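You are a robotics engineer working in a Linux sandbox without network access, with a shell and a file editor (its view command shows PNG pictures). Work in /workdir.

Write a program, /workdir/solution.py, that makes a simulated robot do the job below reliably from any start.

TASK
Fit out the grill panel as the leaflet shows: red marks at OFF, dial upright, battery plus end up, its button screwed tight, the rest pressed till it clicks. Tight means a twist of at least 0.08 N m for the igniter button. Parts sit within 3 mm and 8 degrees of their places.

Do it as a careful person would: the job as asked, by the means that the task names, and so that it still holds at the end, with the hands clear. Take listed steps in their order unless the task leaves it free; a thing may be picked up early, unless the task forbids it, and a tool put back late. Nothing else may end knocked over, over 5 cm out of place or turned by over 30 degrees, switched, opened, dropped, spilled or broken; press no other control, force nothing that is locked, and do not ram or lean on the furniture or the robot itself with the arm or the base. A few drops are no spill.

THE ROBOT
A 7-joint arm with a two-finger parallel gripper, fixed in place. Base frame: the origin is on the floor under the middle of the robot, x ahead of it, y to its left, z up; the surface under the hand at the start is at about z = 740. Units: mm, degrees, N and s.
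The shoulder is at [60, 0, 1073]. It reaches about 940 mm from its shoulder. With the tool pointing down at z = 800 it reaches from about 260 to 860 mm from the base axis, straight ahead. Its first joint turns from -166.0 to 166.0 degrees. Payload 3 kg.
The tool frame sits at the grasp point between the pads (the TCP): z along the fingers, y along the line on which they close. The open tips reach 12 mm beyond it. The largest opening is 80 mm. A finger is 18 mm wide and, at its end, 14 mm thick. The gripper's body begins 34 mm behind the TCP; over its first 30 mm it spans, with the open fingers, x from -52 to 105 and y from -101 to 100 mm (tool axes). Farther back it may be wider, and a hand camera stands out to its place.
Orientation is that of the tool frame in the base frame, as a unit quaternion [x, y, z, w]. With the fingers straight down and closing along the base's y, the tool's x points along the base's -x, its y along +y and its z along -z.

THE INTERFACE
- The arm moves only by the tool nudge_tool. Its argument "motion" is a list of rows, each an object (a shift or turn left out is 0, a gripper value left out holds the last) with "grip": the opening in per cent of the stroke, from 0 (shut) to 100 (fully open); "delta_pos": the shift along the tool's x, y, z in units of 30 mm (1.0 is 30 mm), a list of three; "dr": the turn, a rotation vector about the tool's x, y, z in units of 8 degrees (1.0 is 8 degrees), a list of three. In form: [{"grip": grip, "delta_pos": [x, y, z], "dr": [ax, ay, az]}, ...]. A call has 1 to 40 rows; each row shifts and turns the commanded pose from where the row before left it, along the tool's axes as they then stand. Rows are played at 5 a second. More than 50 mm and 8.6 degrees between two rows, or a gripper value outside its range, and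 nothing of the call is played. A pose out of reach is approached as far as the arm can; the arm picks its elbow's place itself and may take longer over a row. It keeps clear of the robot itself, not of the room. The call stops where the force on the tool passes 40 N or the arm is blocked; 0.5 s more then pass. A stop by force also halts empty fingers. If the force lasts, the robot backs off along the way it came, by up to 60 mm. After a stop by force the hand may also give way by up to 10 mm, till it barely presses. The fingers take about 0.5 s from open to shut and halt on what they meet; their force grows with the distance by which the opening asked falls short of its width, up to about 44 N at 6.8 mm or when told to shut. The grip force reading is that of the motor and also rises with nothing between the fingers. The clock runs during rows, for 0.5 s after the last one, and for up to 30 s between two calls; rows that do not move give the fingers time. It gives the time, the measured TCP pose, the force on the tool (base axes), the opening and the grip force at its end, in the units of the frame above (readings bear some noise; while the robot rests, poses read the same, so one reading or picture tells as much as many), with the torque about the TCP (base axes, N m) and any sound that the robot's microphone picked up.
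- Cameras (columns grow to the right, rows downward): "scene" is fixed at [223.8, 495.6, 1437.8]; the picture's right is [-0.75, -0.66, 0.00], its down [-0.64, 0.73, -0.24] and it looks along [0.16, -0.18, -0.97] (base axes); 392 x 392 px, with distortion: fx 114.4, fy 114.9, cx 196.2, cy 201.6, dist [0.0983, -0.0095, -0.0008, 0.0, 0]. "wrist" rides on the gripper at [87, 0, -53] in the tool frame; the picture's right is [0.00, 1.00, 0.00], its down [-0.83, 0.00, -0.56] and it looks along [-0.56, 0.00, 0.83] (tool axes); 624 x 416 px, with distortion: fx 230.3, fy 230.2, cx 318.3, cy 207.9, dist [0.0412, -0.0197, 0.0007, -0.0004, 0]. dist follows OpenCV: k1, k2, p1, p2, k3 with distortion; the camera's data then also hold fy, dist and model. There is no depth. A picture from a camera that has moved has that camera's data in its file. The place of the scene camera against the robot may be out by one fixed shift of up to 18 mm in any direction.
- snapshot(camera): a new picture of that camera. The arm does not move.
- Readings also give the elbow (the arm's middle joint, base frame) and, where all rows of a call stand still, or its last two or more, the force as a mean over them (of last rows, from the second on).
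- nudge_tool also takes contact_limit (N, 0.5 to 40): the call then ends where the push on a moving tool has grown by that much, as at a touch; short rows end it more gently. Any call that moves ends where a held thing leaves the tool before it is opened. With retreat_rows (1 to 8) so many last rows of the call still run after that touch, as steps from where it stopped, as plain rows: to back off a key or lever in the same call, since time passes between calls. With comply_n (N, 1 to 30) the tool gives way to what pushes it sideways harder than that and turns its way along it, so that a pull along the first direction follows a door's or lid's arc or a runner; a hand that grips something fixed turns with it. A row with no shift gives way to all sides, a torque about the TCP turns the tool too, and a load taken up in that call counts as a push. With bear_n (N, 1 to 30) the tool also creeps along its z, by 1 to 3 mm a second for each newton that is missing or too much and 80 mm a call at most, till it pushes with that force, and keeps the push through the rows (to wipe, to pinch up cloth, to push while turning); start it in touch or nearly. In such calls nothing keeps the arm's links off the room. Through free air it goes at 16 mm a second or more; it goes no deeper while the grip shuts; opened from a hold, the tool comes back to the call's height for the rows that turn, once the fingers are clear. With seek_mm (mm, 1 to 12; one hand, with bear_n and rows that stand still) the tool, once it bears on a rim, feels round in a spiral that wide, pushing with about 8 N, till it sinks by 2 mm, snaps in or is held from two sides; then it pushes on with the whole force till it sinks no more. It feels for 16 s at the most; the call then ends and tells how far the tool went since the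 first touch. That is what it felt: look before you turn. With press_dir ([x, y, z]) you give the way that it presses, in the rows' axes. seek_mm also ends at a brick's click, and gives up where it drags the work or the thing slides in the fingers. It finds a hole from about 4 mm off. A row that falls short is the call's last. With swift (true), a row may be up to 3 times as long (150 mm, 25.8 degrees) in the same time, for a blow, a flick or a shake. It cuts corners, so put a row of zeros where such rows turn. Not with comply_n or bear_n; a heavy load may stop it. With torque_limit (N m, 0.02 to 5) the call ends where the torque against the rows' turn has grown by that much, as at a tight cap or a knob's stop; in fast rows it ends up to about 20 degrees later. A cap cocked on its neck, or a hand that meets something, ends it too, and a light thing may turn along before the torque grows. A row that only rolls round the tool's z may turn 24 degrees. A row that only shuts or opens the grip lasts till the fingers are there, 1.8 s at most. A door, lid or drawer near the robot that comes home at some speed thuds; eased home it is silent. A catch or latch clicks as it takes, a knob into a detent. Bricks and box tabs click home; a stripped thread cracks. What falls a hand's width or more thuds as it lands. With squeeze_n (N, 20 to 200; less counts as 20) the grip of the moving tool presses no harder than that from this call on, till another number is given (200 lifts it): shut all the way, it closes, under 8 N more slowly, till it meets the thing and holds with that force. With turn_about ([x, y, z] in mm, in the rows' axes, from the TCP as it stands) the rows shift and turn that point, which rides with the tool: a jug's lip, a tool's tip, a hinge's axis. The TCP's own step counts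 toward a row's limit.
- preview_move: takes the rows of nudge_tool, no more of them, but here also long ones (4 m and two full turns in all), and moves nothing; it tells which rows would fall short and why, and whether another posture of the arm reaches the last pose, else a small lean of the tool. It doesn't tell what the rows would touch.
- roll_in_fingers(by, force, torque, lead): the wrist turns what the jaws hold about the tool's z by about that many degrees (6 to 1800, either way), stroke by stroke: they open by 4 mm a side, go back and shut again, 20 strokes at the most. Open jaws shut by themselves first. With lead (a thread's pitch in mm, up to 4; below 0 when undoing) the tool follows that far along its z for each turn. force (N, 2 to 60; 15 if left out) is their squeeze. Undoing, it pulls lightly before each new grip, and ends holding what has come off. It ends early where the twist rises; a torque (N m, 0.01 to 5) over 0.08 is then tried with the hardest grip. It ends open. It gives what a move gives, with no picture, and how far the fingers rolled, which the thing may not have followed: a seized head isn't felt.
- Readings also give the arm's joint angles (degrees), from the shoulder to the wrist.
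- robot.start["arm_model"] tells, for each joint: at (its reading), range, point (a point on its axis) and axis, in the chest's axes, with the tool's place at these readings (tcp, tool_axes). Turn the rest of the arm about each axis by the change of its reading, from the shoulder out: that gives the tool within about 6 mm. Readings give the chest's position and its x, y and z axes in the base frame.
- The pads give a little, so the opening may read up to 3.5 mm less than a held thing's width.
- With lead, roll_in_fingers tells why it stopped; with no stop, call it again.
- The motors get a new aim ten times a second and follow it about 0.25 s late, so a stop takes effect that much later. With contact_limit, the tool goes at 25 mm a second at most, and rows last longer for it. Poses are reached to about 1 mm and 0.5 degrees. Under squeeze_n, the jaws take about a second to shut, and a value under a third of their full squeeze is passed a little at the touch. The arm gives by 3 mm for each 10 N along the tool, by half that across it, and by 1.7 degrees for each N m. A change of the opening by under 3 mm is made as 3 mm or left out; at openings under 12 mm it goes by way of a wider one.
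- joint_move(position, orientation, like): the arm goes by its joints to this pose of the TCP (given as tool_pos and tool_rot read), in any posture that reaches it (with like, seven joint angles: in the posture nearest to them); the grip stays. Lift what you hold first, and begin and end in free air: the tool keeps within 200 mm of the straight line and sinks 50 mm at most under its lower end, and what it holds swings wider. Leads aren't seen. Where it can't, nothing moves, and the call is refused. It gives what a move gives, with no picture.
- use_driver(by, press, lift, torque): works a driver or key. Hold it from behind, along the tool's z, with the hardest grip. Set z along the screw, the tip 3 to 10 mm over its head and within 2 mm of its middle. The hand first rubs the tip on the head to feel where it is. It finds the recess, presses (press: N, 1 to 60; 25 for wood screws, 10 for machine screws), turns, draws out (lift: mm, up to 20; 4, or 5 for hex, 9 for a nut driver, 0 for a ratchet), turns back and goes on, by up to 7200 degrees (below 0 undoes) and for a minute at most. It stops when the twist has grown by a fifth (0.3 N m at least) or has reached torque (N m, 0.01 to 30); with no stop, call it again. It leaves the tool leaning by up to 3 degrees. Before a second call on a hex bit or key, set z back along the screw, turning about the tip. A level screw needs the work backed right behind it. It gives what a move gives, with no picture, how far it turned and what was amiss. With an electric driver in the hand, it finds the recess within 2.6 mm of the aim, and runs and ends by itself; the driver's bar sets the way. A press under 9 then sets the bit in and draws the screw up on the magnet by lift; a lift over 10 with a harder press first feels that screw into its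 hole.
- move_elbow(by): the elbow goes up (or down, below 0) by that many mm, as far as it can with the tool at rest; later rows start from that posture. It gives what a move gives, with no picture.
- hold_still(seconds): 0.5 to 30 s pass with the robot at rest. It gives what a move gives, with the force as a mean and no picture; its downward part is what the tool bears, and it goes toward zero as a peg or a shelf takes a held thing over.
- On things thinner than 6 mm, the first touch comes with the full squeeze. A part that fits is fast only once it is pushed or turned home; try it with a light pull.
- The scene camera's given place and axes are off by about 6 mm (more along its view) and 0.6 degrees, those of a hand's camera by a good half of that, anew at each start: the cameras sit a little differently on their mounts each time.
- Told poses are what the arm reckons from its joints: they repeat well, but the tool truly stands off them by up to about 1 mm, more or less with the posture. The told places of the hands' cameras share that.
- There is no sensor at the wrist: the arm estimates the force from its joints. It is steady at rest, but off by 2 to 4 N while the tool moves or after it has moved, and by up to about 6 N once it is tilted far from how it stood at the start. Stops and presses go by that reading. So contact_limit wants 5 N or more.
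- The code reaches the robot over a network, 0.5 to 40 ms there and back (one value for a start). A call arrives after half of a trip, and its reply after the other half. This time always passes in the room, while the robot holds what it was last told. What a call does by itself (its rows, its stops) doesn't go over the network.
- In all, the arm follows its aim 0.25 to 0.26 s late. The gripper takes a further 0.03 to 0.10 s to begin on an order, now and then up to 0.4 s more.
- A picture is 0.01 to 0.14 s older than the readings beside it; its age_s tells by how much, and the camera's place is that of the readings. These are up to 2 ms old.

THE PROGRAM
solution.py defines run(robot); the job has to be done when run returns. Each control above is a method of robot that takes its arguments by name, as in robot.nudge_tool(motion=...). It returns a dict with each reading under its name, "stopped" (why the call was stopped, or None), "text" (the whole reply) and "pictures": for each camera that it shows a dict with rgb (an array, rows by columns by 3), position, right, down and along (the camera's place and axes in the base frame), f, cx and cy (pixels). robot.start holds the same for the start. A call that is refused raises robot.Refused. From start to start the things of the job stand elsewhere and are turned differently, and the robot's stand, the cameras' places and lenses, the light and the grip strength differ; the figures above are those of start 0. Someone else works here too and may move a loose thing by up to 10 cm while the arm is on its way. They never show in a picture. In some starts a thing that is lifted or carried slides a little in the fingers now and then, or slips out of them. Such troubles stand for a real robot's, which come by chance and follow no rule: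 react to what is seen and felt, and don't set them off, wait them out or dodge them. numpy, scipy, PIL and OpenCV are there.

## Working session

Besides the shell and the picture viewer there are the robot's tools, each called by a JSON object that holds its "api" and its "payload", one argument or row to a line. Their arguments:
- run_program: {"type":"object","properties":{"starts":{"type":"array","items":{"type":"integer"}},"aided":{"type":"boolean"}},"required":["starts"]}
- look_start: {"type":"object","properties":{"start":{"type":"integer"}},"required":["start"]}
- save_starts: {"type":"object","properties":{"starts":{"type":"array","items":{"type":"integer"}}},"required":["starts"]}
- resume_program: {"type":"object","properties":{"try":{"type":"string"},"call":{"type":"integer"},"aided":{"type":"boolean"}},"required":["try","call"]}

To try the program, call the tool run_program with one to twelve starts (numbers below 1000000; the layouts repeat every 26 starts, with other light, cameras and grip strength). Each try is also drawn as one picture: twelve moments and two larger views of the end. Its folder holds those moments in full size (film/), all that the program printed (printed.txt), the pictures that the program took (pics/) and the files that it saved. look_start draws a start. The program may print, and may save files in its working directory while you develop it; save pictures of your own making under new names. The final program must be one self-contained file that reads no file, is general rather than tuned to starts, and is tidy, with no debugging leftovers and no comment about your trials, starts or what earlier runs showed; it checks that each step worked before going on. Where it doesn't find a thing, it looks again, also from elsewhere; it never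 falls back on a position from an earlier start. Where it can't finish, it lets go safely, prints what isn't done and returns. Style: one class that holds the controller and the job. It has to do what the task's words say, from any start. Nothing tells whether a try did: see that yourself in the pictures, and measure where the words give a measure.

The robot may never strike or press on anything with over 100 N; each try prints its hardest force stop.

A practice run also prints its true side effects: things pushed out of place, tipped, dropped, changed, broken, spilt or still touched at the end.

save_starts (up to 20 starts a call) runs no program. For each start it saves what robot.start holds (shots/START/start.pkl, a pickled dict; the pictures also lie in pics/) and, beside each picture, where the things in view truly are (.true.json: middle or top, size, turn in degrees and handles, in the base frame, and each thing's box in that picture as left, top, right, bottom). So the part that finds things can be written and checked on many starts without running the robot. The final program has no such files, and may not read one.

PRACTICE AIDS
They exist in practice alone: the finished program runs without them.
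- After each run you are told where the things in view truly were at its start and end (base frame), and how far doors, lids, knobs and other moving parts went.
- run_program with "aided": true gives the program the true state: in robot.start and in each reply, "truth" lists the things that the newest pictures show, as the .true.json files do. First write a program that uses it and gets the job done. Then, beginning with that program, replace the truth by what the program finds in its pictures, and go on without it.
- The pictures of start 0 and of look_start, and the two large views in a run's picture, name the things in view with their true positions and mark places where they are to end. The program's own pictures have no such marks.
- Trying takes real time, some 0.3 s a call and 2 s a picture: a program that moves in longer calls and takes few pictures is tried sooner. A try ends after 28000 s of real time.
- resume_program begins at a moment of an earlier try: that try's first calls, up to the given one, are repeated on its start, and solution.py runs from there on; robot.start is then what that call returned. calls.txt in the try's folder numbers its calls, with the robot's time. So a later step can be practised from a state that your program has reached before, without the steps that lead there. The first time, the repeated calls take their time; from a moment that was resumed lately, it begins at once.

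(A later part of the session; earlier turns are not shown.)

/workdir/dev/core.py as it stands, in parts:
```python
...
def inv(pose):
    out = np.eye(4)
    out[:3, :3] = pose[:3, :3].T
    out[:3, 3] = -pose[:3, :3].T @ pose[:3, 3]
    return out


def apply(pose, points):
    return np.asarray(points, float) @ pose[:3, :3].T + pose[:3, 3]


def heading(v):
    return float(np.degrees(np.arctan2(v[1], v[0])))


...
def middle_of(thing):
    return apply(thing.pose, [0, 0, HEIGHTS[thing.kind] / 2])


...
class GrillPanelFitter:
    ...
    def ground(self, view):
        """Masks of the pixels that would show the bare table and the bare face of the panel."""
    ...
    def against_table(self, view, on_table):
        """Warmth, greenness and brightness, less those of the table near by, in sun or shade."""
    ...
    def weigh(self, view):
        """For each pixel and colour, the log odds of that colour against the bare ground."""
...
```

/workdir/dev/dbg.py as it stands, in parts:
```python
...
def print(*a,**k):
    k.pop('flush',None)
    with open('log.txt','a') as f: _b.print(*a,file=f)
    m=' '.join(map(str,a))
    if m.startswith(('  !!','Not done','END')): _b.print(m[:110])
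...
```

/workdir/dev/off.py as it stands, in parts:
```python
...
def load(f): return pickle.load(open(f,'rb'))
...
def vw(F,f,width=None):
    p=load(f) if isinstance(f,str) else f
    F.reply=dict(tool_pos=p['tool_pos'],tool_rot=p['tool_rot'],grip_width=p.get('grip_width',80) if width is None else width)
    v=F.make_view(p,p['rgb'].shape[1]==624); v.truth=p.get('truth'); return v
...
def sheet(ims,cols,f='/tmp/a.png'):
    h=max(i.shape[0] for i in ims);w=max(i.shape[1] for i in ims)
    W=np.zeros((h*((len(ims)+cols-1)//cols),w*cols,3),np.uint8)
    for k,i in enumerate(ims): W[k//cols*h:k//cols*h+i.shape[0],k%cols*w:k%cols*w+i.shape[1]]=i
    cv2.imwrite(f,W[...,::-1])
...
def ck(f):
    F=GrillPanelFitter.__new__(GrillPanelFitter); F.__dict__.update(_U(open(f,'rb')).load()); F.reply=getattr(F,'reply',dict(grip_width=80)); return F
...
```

```bash
cd /workdir && export OMP_NUM_THREADS=1 && cat > /tmp/d60.py <<'E'
exec(open('/workdir/dev/off.py').read())
F=ck('/workdir/runs/031_start60/step0.ck')
V=[vw(F,f'/workdir/runs/031_start60/v{n:03d}.pkl') for n in (12,13,9,45)]
ims=[]
for v in V:
    F.weigh(v); ims.append(v.rgb.clip(0,255).astype(np.uint8))
    t=F.against_table(v,F.ground(v)[0]); print(np.percentile(t[v.on_panel],[10,50,90],axis=0).T if v.on_panel.any() else None)
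sheet(ims,2)
E
python3 /tmp/d60.py; cat src/c_vision.py
```

```text
[[-0.77 -0.72 -0.46]
 [-0.13 -0.11  0.01]
 [-0.08 -0.01  0.5 ]]
[[-0.75 -0.61 -0.49]
 [-0.12 -0.07 -0.02]
 [ 0.03  0.19  0.34]]
[[-0.61 -0.49 -0.43]
 [-0.06 -0.02  0.02]
 [ 0.28  0.43  0.66]]
[[-0.72 -0.61 -0.54]
 [-0.12 -0.07 -0.04]
 [ 0.06  0.17  0.24]]
    # ------------------------------------------------------------- cameras

    def make_view(self, picture, wrist=True):
        told = np.eye(4)
        axes = np.array([picture["right"], picture["down"], picture["along"]], float).T
        told[:3, :3] = Rotation.from_matrix(axes).as_matrix()
        told[:3, 3] = picture["position"]
        lens = np.array([[picture["f"], 0, picture["cx"]],
                         [0, picture.get("fy", picture["f"]), picture["cy"]], [0, 0, 1.0]])
        return Record(rgb=np.asarray(picture["rgb"], np.float32), told=told, lens=lens, wrist=wrist,
                      dist=np.array(picture.get("dist", np.zeros(5)), float),
                      tool=self.tool, width=self.width, odds=None)

    def camera(self, view):
        return view.told @ self.mount_error if view.wrist else view.told

    @staticmethod
    def project(view, points):
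        """Pixels of points given in the camera's frame."""
        xy = points[..., :2] / np.maximum(points[..., 2:], 5.0)
        x, y = xy[..., 0], xy[..., 1]
        k1, k2, p1, p2, k3 = view.dist
        r2 = np.minimum(x * x + y * y, 3.5 if view.wrist else 7.0)
        gain = 1 + r2 * (k1 + r2 * (k2 + r2 * k3))
        u = x * gain + 2 * p1 * x * y + p2 * (r2 + 2 * x * x)
        v = y * gain + 2 * p2 * x * y + p1 * (r2 + 2 * y * y)
        return np.stack([u * view.lens[0, 0] + view.lens[0, 2], v * view.lens[1, 1] + view.lens[1, 2]], -1)

    def pixels(self, view, points):
        return self.project(view, apply(inv(self.camera(view)), points))

    def on_plane(self, view, pixels, z):
        """Where the rays through these pixels meet the level z."""
        flat = cv2.undistortPoints(np.asarray(pixels, float).reshape(-1, 1, 2), view.lens, view.dist)[:, 0]
        camera = self.camera(view)
        rays = np.c_[flat, np.ones(len(flat))] @ camera[:3, :3].T
        return camera[:3, 3] + rays * ((z - camera[2, 3]) / np.minimum(rays[:, 2:], -1e-3))

    @staticmethod
    def sample(image, pixels):
        pixels = pixels.astype(np.float32)
        return cv2.remap(image, pixels[..., 0], pixels[..., 1], cv2.INTER_LINEAR, borderMode=cv2.BORDER_REPLICATE)

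    def draw(self, view, canvas, solids, local, origin=(0, 0), scale=1, first=None):
        """Paint a body's colours; local is its pose in the camera's frame.

        With first, each solid's number (counted from there) goes into the bits above the colour.
        """
        eye = inv(local)[2, 3]
        depth = [max(s.low - eye, eye - s.high, 0) - 1e-3 * (s.low == s.high) for s in solids]
        pixels = self.project(view, apply(local, np.vstack([s.corners for s in solids])))
        pixels = np.rint(((pixels - origin + 0.5) * scale - 0.5) * 16).astype(np.int32)
        ends = np.cumsum([0] + [len(s.corners) for s in solids])
        for k in np.argsort(np.negative(depth), kind="stable"):
            solid, corners = solids[k], pixels[ends[k]:ends[k + 1]]
            number, half = 0 if first is None else (first + int(k)) * 16, len(solid.outline)
            if solid.low < solid.high:
                cv2.fillConvexPoly(canvas, cv2.convexHull(corners), number + solid.side, shift=4)
                if eye < solid.low and solid.bottom != solid.side:
                    cv2.fillConvexPoly(canvas, corners[:half], number + solid.bottom, shift=4)
            if eye > solid.high and (solid.top != solid.side or solid.low == solid.high):
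                cv2.fillConvexPoly(canvas, corners[half:], number + solid.top, shift=4)

    def fingers(self, view):
        """The fingers as bodies in the base frame, for a wrist picture."""
        if not view.wrist:
            return []
        return [(finger_shape(view.width, side), view.tool @ turn(y=90)) for side in (1, -1)]

    def screens(self, view, point):
        """The panel and its parts, if they may hide a point on the table beside it."""
        eye, spot = apply(inv(self.panel), [self.camera(view)[:3, 3], point])
        half = np.array(PANEL_SIZE[:2]) / 2
        beside = np.abs(spot[:2]) > half
        return self.mounted() if spot[2] < 0 and beside.any() and np.all((eye[:2] * np.sign(spot[:2]) < half)[beside]) else []

    def render(self, view, bodies, scale=1, numbered=False):
        """Colours of the bodies, each painted over those before it."""
        height, width = view.rgb.shape[:2]
        canvas = np.zeros((height * scale, width * scale), np.int32)
        to_camera, count = inv(self.camera(view)), 1
        for solids, pose in bodies:
            self.draw(view, canvas, solids, to_camera @ pose, scale=scale, first=count if numbered else None)
            count += len(solids)
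        return canvas

    # ------------------------------------------------------- fitting edges

    @staticmethod
    def outline(solid, eye, spacing):
        """Points and directions of the edges of a solid that stand out, seen from eye."""
        count = len(solid.outline)
        low, high = solid.corners[:count], solid.corners[count:]
        facing = np.einsum("ij,ij->i", solid.normals, eye[:2] - solid.outline) > 0
        if solid.low == solid.high:
            spans = [(high, np.roll(high, -1, 0), np.full(count, eye[2] > solid.high))]
        else:
            above, below = eye[2] > solid.high, eye[2] < solid.low
            spans = [(high, np.roll(high, -1, 0), (facing != above) | facing & (solid.top != solid.side)),
                     (low, np.roll(low, -1, 0), (facing != below) | facing & (solid.bottom != solid.side)),
                     (low, high, facing != np.roll(facing, 1))]
        start = np.vstack([a[seen] for a, _, seen in spans])
        step = np.vstack([(b - a)[seen] for a, b, seen in spans])
        pieces = np.ceil(np.linalg.norm(step, axis=1) / spacing).astype(int)
        edge = np.repeat(np.arange(len(step)), pieces)
        share = (np.arange(len(edge)) - (np.cumsum(pieces) - pieces)[edge] + 0.5) / pieces[edge]
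        return start[edge] + step[edge] * share[:, None], unit(step)[edge]

    def find_edges(self, view, body, behind, before, reach):
        """Match the visible edges of a body with edges in the picture, up to reach pixels away."""
        solids, pose = body
        local = inv(self.camera(view)) @ pose
        eye = inv(local)[:3, 3]
        canvas = self.render(view, behind + [body] + before, scale=2, numbered=True)
        spacing = 2.0 * np.linalg.norm(eye - solids[0].corners.mean(0)) / view.lens[0, 0]
        found = [self.outline(solid, eye, spacing) for solid in solids]
        number = 1 + sum(len(s) for s, _ in behind) + np.repeat(np.arange(len(found)), [len(p) for p, _ in found])
        points, along = (np.vstack(column) for column in zip(*found))
        at = self.project(view, apply(local, points))
        along = unit(self.project(view, apply(local, points + 0.1 * along)) - at)
        across = np.c_[along[:, 1], -along[:, 0]]
        size = np.array(view.rgb.shape[1::-1])
        keep = np.all((at > reach + 3) & (at < size - reach - 4), 1) & (apply(local, points)[:, 2] > 30)
        points, number, at, along, across = (a[keep] for a in (points, number, at, along, across))
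        left, right = (canvas[tuple(np.rint((at + side * across) * 2 + 0.5).astype(int).T[::-1])]
                       for side in (-1.1, 1.1))
        trust = EDGE_TRUST[left % 16, right % 16] * ((left // 16 == number) | (right // 16 == number))
        keep = trust > 0
        points, at, along, across, trust = (a[keep] for a in (points, at, along, across, trust))
        left, right, number = left[keep] % 16, right[keep] % 16, number[keep] - 1 - sum(len(s) for s, _ in behind)
        if not len(points):
            return Record(points=points, at=at, across=across, weight=trust, trust=trust, solid=number)

        steps = np.arange(-reach - 1, reach + 1.01, 0.5)
        line = at[:, None] + steps[:, None] * across[:, None]
        profile = sum(self.sample(view.rgb, line + d * along[:, None]) for d in (-1, 0, 1)) / 3
        slope = profile[:, 2:] - profile[:, :-2]
        strength = np.linalg.norm(slope, axis=2)
        for a, b in set(zip(left, right)):
            if a not in SHINY and b not in SHINY:
                pair = (left == a) & (right == b)
                way = unit(self.usual_colour(view, b) - self.usual_colour(view, a))
                strength[pair] = slope[pair] @ way
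        steps = steps[1:-1]
        best = 1 + np.argmax((strength * np.exp(-0.5 * (steps / reach) ** 2))[:, 1:-1], 1)
        a, b, c = (strength[np.arange(len(best)), best + d] for d in (-1, 0, 1))
        offset = steps[best] + 0.25 * np.clip((a - c) / np.minimum(a - 2 * b + c, -1e-6), -2, 2)
        contrast = b / (profile.mean((1, 2)) + 30)
        weight = trust * np.clip((contrast - 0.02) / 0.1, 0, 1) * (b >= 0.9 * np.maximum(a, c))
        return Record(points=points, at=at + offset[:, None] * across, across=across, weight=weight, trust=trust,
                      solid=number)

    def misfit(self, view, edges, local):
        """How far, in pixels, the matched edges lie from those of the body at this pose."""
        return np.einsum("ij,ij->i", self.project(view, apply(local, edges.points)) - edges.at, edges.across)

    @staticmethod
    def robust(misfit, weight, scale):
        return weight * np.sign(misfit) * scale * np.sqrt(np.log1p((misfit / scale) ** 2))

    def fit_edges(self, views, solids, pose_of, spread, behind=(), before=(), reaches=(4, 2, 1.5)):
        """Fit pose_of(numbers) to the pictures; spread is how far each number may be from 0.

        Gives the pose and the share of the body's edges that were found in their place.
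        """
        numbers, share = np.zeros(len(spread)), 0.0
        for reach in reaches:
            body = (solids, pose_of(numbers))
            matched = [(view, inv(self.camera(view)), self.find_edges(
                view, body, list(behind), self.screens(view, body[1][:3, 3]) + list(before) + self.fingers(view), reach))
                for view in views]

            def misfits(x):
                pose = pose_of(x)
                return np.concatenate([self.misfit(v, e, to_camera @ pose) for v, to_camera, e in matched])

            weight = np.concatenate([e.weight for _, _, e in matched])
            trust = np.concatenate([e.trust for _, _, e in matched])
            numbers = least_squares(lambda x: np.r_[self.robust(misfits(x), weight, reach / 3), x / spread],
                                    numbers, x_scale=spread, max_nfev=15).x
            share = (weight * (np.abs(misfits(numbers)) < 0.8)).sum() / max(trust.sum(), 10)
        return Record(pose=pose_of(numbers), share=share)
```

View /tmp/a.png

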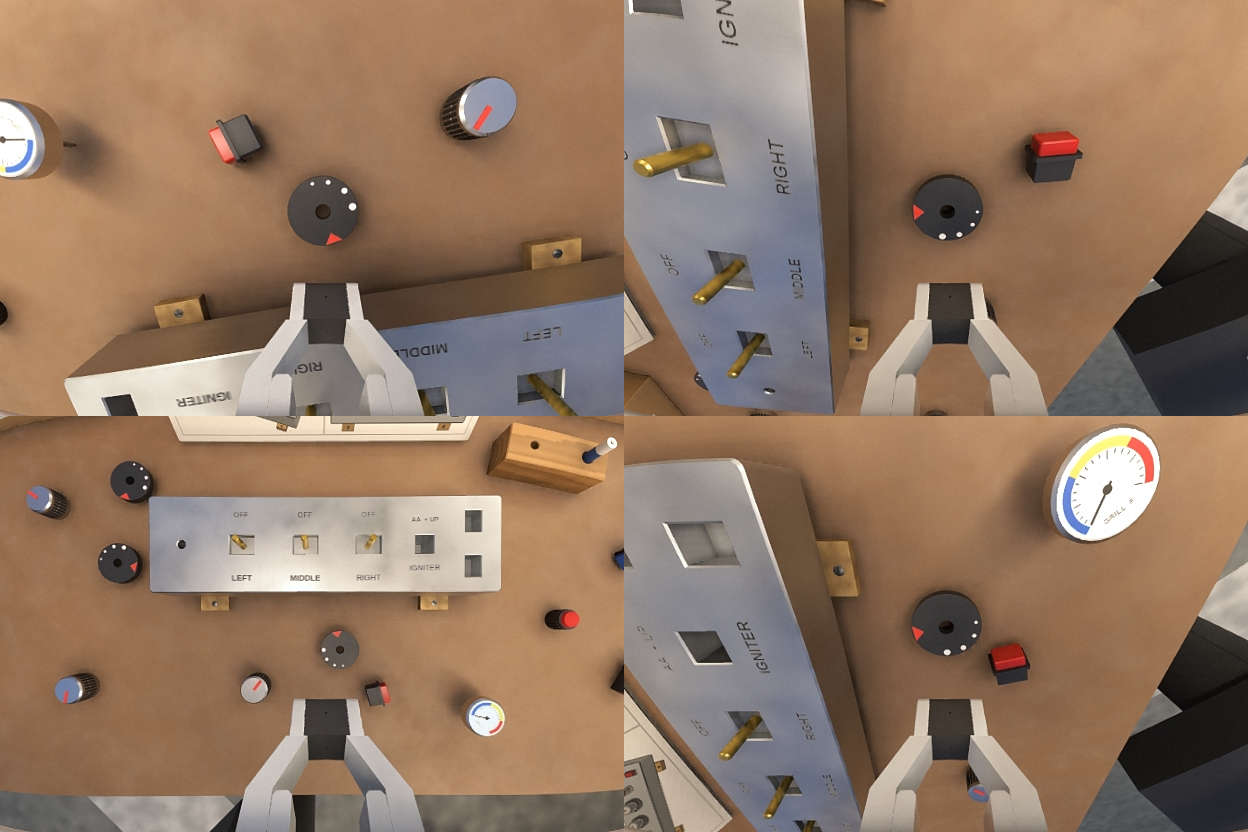

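```bash
cd /workdir && export OMP_NUM_THREADS=1 && cat > /tmp/d67.py <<'E'
exec(open('/workdir/dev/off.py').read())
print([ (r.split('start')[1], int(r.split('start')[1])%26) for r,m,P in load('/workdir/dev/cal.pkl')])
F=ck('/workdir/runs/031_start67/step6.ck')
for t in F.things: print(t.kind,t.tilt,middle_of(t),round(heading(t.pose[:3,2])),round(t.score),round(t.area))
V=[vw(F,f'/workdir/runs/031_start67/v{n:03d}.pkl') for n in (44,45,46,47)]
sheet([v.rgb.clip(0,255).astype(np.uint8) for v in V],2)
E
python3 /tmp/d67.py; sed -n '/=== knob/,/=== thermometer/p' runs/031_start67/log.txt | tail -32 | cut -c1-130; ls shots/15 shots/15/pics; cat src/d_panel.py
```

```text
[('27', 1), ('30', 4), ('32', 6), ('34', 8), ('35', 9), ('39', 13), ('41', 15), ('44', 18), ('47', 21), ('50', 24)]
block 0 [ 723.86 -439.84  758.82] 0 29582 12618
housing 83 [ 356.   -218.78  754.29] -50 6620 2897
blue rocker 81 [ 608.92 -380.88  751.2 ] 168 2738 1146
thermometer 90 [ 781.5  -414.31  764.73] -2 2070 1373
red rocker 81 [ 521.76 -388.06  751.2 ] 100 2261 1136
button 0 [ 446.83 -527.55  753.32] 0 2769 1488
battery 0 [ 719.04 -478.89  785.07] 0 1490 586
thermometer 90 [814.89 106.57 764.8 ] -1 303 286
  lowered False off [-0.5 -0.4  0.8] F=[-0.3, 0.0, -0.3]
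    bear6 moved [ 0.8 -0.4 -0.1] Fz=5.7 
  dragged thermometer moved [25. 43. 66.]
  found thermometer tilt 180 r=849 pic59 
  lowered False off [ 0.2 -0.8  0.9] F=[0.1, -0.2, -0.3]
    bear6 moved [ 0.1  0.2 -0.3] Fz=5.8 
  dragged thermometer moved [-39. -33.  62.]
  found thermometer tilt 180 r=842 pic61 [err [-0.4 -1.8 -0.2] yaw 70.8 tilt 180]
  lowered False off [ 0.3 -0.6  0.8] F=[1.2, 0.3, -0.5]
    bear6 moved [ 0.1  0.2 -0.4] Fz=6.8 
  dragged thermometer moved [-9. 50. 65.]
  found thermometer tilt 180 r=821 pic63 [err [ 0.1 -1.3 -0.3] yaw 97.0 tilt 180]
  lowered False off [-0.2 -0.7 -0.1] F=[0.7, -0.5, -0.2]
    bear6 moved [ 0.5 -0.3 -0.2] Fz=6.3 
  dragged thermometer moved [ -9. -50.  65.]
  found thermometer tilt 180 r=837 pic65 [err [-0.4 -1.5 -0.2] yaw 93.8 tilt 180]
  lowered False off [ 0.6 -0.9  0.9] F=[0.2, -0.6, -0.1]
    bear6 moved [ 0.   0.3 -0.3] Fz=6.4 
  dragged thermometer moved [38. 32. 68.]
  found thermometer tilt 180 r=857 pic67 [err [-0.5 -1.6 -0.1] yaw 85.8 tilt 180]
  !! the thermometer cannot be reached (pic67 call 337)
  found thermometer tilt 180 r=857 pic69 [err [-0.5 -1.2 -0.3] yaw 83.2 tilt 180]
  !! the thermometer cannot be reached (pic69 call 345)
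  found thermometer tilt 180 r=857 pic71 [err [-0.4 -1.5 -0.3] yaw 74.0 tilt 180]
  !! the thermometer cannot be reached (pic71 call 353)
  found thermometer tilt 180 r=857 pic73 [err [-0.7 -1.4 -0.3] yaw 82.1 tilt 180]
  !! the thermometer cannot be reached (pic73 call 361)
  found thermometer tilt 180 r=856 pic75 [err [-0.8 -1.4 -0.4] yaw 73.5 tilt 180]
  !! the thermometer cannot be reached (pic75 call 369)
  found thermometer tilt 180 r=857 pic77 [err [-0.6 -1.5 -0.1] yaw 101.2 tilt 180]
  !! the thermometer cannot be reached (pic77 call 377)
=== thermometer the thermometer cannot be reached t=736 call=377
shots/15:
pics
start.pkl

shots/15/pics:
000_scene.json
000_scene.png
000_scene.true.json
000_wrist.json
000_wrist.png
000_wrist.true.json
    # ------------------------------------------------------------- colours

    def plan_view(self, view, image, frame, xs, ys):
        """The image as seen from above, on the plane of frame, and where it shows that plane."""
        grid = np.stack(np.broadcast_arrays(xs[None, :], ys[:, None], 0.0), -1)
        local = apply(inv(self.camera(view)) @ frame, grid)
        at = self.project(view, local)
        size = np.array(view.rgb.shape[1::-1])
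        seen = (np.all((at > 0) & (at < size - 1), -1) & (local[..., 2] > 0.45 * np.linalg.norm(local, axis=-1)))
        return self.sample(image, at), seen

    @staticmethod
    def tones(rgb):
        """Log ratios of red to green and of green to blue, and log brightness."""
        log = np.log(rgb + 6.0)
        return np.stack([log[..., 0] - log[..., 1], log[..., 1] - log[..., 2], np.log(rgb.mean(-1) + 6.0)], -1)

    def table_tone(self, view):
        """The tones of the table in this picture: the commonest brown."""
        tones = self.tones(cv2.blur(view.rgb, (3, 3))[::3, ::3].reshape(-1, 3))
        brown = tones[(np.abs(tones[:, 0] - 0.3) < 0.2) & (np.abs(tones[:, 1] - 0.25) < 0.17) & (tones[:, 2] > 3.6)]
        if len(brown) < 300:
            return np.array([0.28, 0.25, 4.7])
        middle = np.median(brown, 0)
        for _ in range(4):
            near = np.argsort(np.abs(brown - middle)[:, :2].sum(1))[:len(brown) // 2]
            middle = np.median(brown[near], 0)
        return middle

    def usual_colour(self, view, colour):
        return np.array(COLOURS[colour], float)

    # ----------------------------------------------------------- the panel

    def spot_panel(self, view):
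        """The likeliest pose of the panel: a pale oblong with table all round it."""
        tones = self.tones(view.rgb) - self.table_tone(view)
        cool = np.clip((-0.22 - tones[..., 0] - tones[..., 1]) / 0.08, -1, 1)
        maps = np.dstack([np.where(tones[..., 2] > -0.8, cool, -1), -cool]).astype(np.float32)
        maps[self.render(view, self.fingers(view)) > 0] = 0
        cell, best = 5.0, (-1.0, None)
        xs, ys = np.arange(-600, 600, cell), np.arange(200, 950, cell)
        inner, outer = (tuple(int(s / cell) // 2 * 2 + 1 for s in np.array(PANEL_SIZE[:2]) + more) for more in (0, 50))
        for bearing in np.arange(-180, 180, 2.5):
            frame = shift(*self.shoulder[:2], self.table_z + PANEL_SIZE[2]) @ turn(z=bearing)
            plan, seen = self.plan_view(view, maps, frame, xs, ys)
            inside, around = (cv2.boxFilter(plan * seen[..., None], -1, size, normalize=False,
                                            borderType=cv2.BORDER_CONSTANT) for size in (inner, outer))
            score = (inside[..., 0] / np.prod(inner) + (around - inside)[..., 1] / (np.prod(outer) - np.prod(inner))) / 2
            score[:, np.abs(xs) > 400] = -1
            row, column = np.unravel_index(np.argmax(score), score.shape)
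            if score[row, column] > best[0]:
                best = (float(score[row, column]), frame @ shift(xs[column], ys[row], 0))
        return best

    def calibrate(self, views, reaches):
        """Fit the panel's place and the seat of the wrist camera to pictures from several sides."""
        spread = np.array([4, 4, 6, 0.5, 0.5, 0.5, 30, 30, 1, 5])
        for reach in reaches:
            panel = self.panel
            matched = [(view, None, self.find_edges(view, (PANEL, panel), [], self.fingers(view), reach))
                       for view in views]
            if len(views) > 2:
                matched += [(view, body[1], self.find_edges(view, body, [], [], reach))
                            for view in views for body in self.fingers(view)]
            weight = np.concatenate([edges.weight for _, _, edges in matched])
            start = np.r_[self.mount_error[:3, 3], turn_of(self.mount_error),
                          0, 0, panel[2, 3] - self.table_z - PANEL_SIZE[2], 0]

            def poses(x):
                return twist(x[:6]), panel @ shift(x[6], x[7], x[8] - start[8]) @ turn(z=x[9])

            def misfits(x):
                error, pose = poses(x)
                return np.concatenate([self.misfit(view, edges, inv(view.told @ error) @ (pose if at is None else at))
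                                       for view, at, edges in matched])

            found = least_squares(lambda x: np.r_[self.robust(misfits(x), weight, reach / 3) / 4, x / spread],
                                  start, x_scale=spread, max_nfev=15).x
            self.mount_error, self.panel = poses(found)
        trust = sum(edges.trust.sum() for _, _, edges in matched)
        return (weight * (np.abs(misfits(found)) < 1.0)).sum() / max(trust, 100)

    def look_on_panel(self, point, distance, choices):
        """Look at a point of the panel's frame; bearings count from the way to its back."""
        back = heading(self.panel[:3, 1])
        return self.look_at(apply(self.panel, point), distance, [(back + b, steep) for b, steep in choices])

    def find_panel(self):
        """Find the panel from a safe height, then measure it and the camera's seat from near by."""
        _, hint = self.spot_panel(self.make_view(self.robot.start["pictures"]["scene"], False))
        for bearing in (heading(hint[:3, 3] - self.shoulder), 0, 45, -45, 80, -80):
            self.panel, self.furniture, self.mount_error = None, [], np.eye(4)
            self.travel(shift(*self.shoulder[:2], self.table_z + 320) @ turn(z=bearing) @ shift(420, 0, 0)
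                        @ downward(0, 4))
            views = [self.look()]
            score, self.panel = self.spot_panel(views[0])
            if score < 0.45 or self.calibrate(views, (6, 4, 2)) < 0.3:
                continue
            self.furniture = self.rough_furniture()
            for point, distance, choices in CALIBRATION_LOOKS:
                view = self.look_on_panel(point, distance, choices)
                if view is not None:
                    views.append(view)
                    share = self.calibrate(views, (10, 5, 2.5))
            if len(views) > 3 and share > 0.5:
                self.calibrate(views, (2, 1.5))
                self.table_z = self.table[2, 3]
                self.furniture = ([block(self.table @ pose, *ranges) for pose, *ranges in FURNITURE]
                                  + [block(self.panel, (-225, 225), (-60, 60), (-PANEL_SIZE[2], 0))]
                                  + [block(self.panel, (x - 4, x + 4), (-4, 4), (0, STEM_HEIGHT), True) for x in VALVES])
                return views
        raise Failure("the panel was not found")

    def rough_furniture(self):
        """Room for all that may stand round the panel, till it has been measured."""
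        table = self.panel @ shift(0, 0, -PANEL_SIZE[2])
        return [block(table, (-900, 900), (-400, 500), (0, 85)),
                block(table @ shift(0, 145, 0) @ turn(x=54), (-235, 235), (0, 345), (-200, 10)),
                block(table, (-900, 900), (370, 500), (0, 330))]
```

View /tmp/a.png

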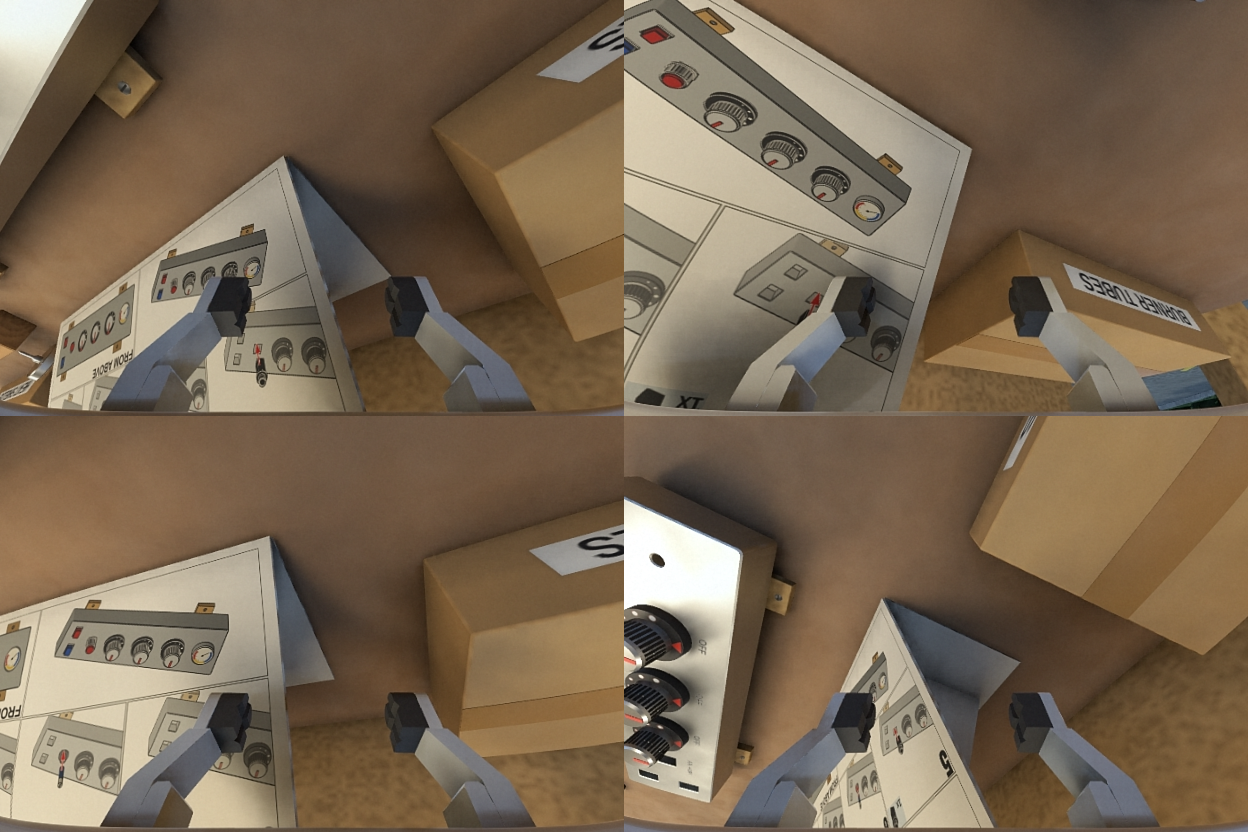

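```bash
cd /workdir && export OMP_NUM_THREADS=1 && python3 - <<'E'
exec(open('/workdir/dev/off.py').read())
j=json.load(open('/workdir/shots/15/pics/000_scene.true.json'))
T=j['things'] if isinstance(j,dict) else j
for t in T: print({k:v for k,v in t.items() if k not in('box',)})
F=ck('/workdir/runs/031_start67/step6.ck')
print(F.panel[:3,3],heading(F.panel[:3,0]))
for t in F.things: print(t.kind,apply(inv(F.table),middle_of(t)))
E
```

```text
{'name': 'knob bezel', 'centre': [477.0, -152.0, 747.0], 'size': [55.0, 55.0, 15.0], 'yaw': 90.0, 'tilt': 0, 'foot_top_z': [740.0, 755.0]}
{'name': 'knob bezel', 'centre': [547.0, 205.0, 747.0], 'size': [55.0, 55.0, 15.0], 'yaw': -89.0, 'tilt': 0, 'foot_top_z': [740.0, 755.0]}
{'name': 'knob bezel', 'centre': [689.0, 255.0, 747.0], 'size': [55.0, 55.0, 15.0], 'yaw': -129.0, 'tilt': 0, 'foot_top_z': [740.0, 755.0]}
{'name': 'burner knob', 'centre': [465.0, 174.0, 754.0], 'size': [38.0, 38.0, 28.0], 'yaw': -116.0, 'tilt': 0, 'foot_top_z': [740.0, 768.0]}
{'name': 'burner knob', 'centre': [376.0, -91.0, 754.0], 'size': [38.0, 38.0, 28.0], 'yaw': 168.0, 'tilt': 0, 'foot_top_z': [740.0, 768.0]}
{'name': 'burner knob', 'centre': [705.0, 113.0, 754.0], 'size': [38.0, 38.0, 28.0], 'yaw': 105.0, 'tilt': 0, 'foot_top_z': [740.0, 768.0]}
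{'name': 'grill thermometer', 'centre': [782.0, -413.0, 765.0], 'size': [50.0, 50.0, 46.0], 'yaw': 88.0, 'tilt': 90, 'foot_top_z': [730.0, 800.0]}
{'name': 'igniter housing', 'centre': [356.0, -219.0, 754.0], 'size': [31.0, 31.0, 52.0], 'yaw': 131.0, 'tilt': 83, 'foot_top_z': [736.0, 773.0]}
{'name': 'igniter button', 'centre': [447.0, -526.0, 754.0], 'size': [28.0, 28.0, 27.0], 'yaw': -103.0, 'tilt': 0, 'foot_top_z': [740.0, 767.0]}
{'name': 'blue rocker', 'centre': [609.0, -380.0, 751.0], 'size': [24.0, 31.0, 30.0], 'yaw': -13.0, 'tilt': 81, 'foot_top_z': [737.0, 766.0]}
{'name': 'red rocker', 'centre': [522.0, -387.0, 751.0], 'size': [24.0, 31.0, 30.0], 'yaw': -83.0, 'tilt': 81, 'foot_top_z': [737.0, 766.0]}
{'name': 'parts block', 'centre': [723.0, -438.0, 759.0], 'size': [140.0, 50.0, 38.0], 'yaw': -95.0, 'tilt': 0, 'foot_top_z': [740.0, 778.0]}
[ 602.37 -102.27  794.82] -90.0456550079856
block [337.47 121.76  19.  ]
housing [ 116.7  -246.28   14.47]
blue rocker [278.61   6.77  11.38]
thermometer [311.89 179.37  24.91]
red rocker [285.85 -80.38  11.38]
button [ 425.4  -155.21   13.5 ]
battery [376.52 116.96  45.25]
thermometer [-209.02  212.35   24.97]
```

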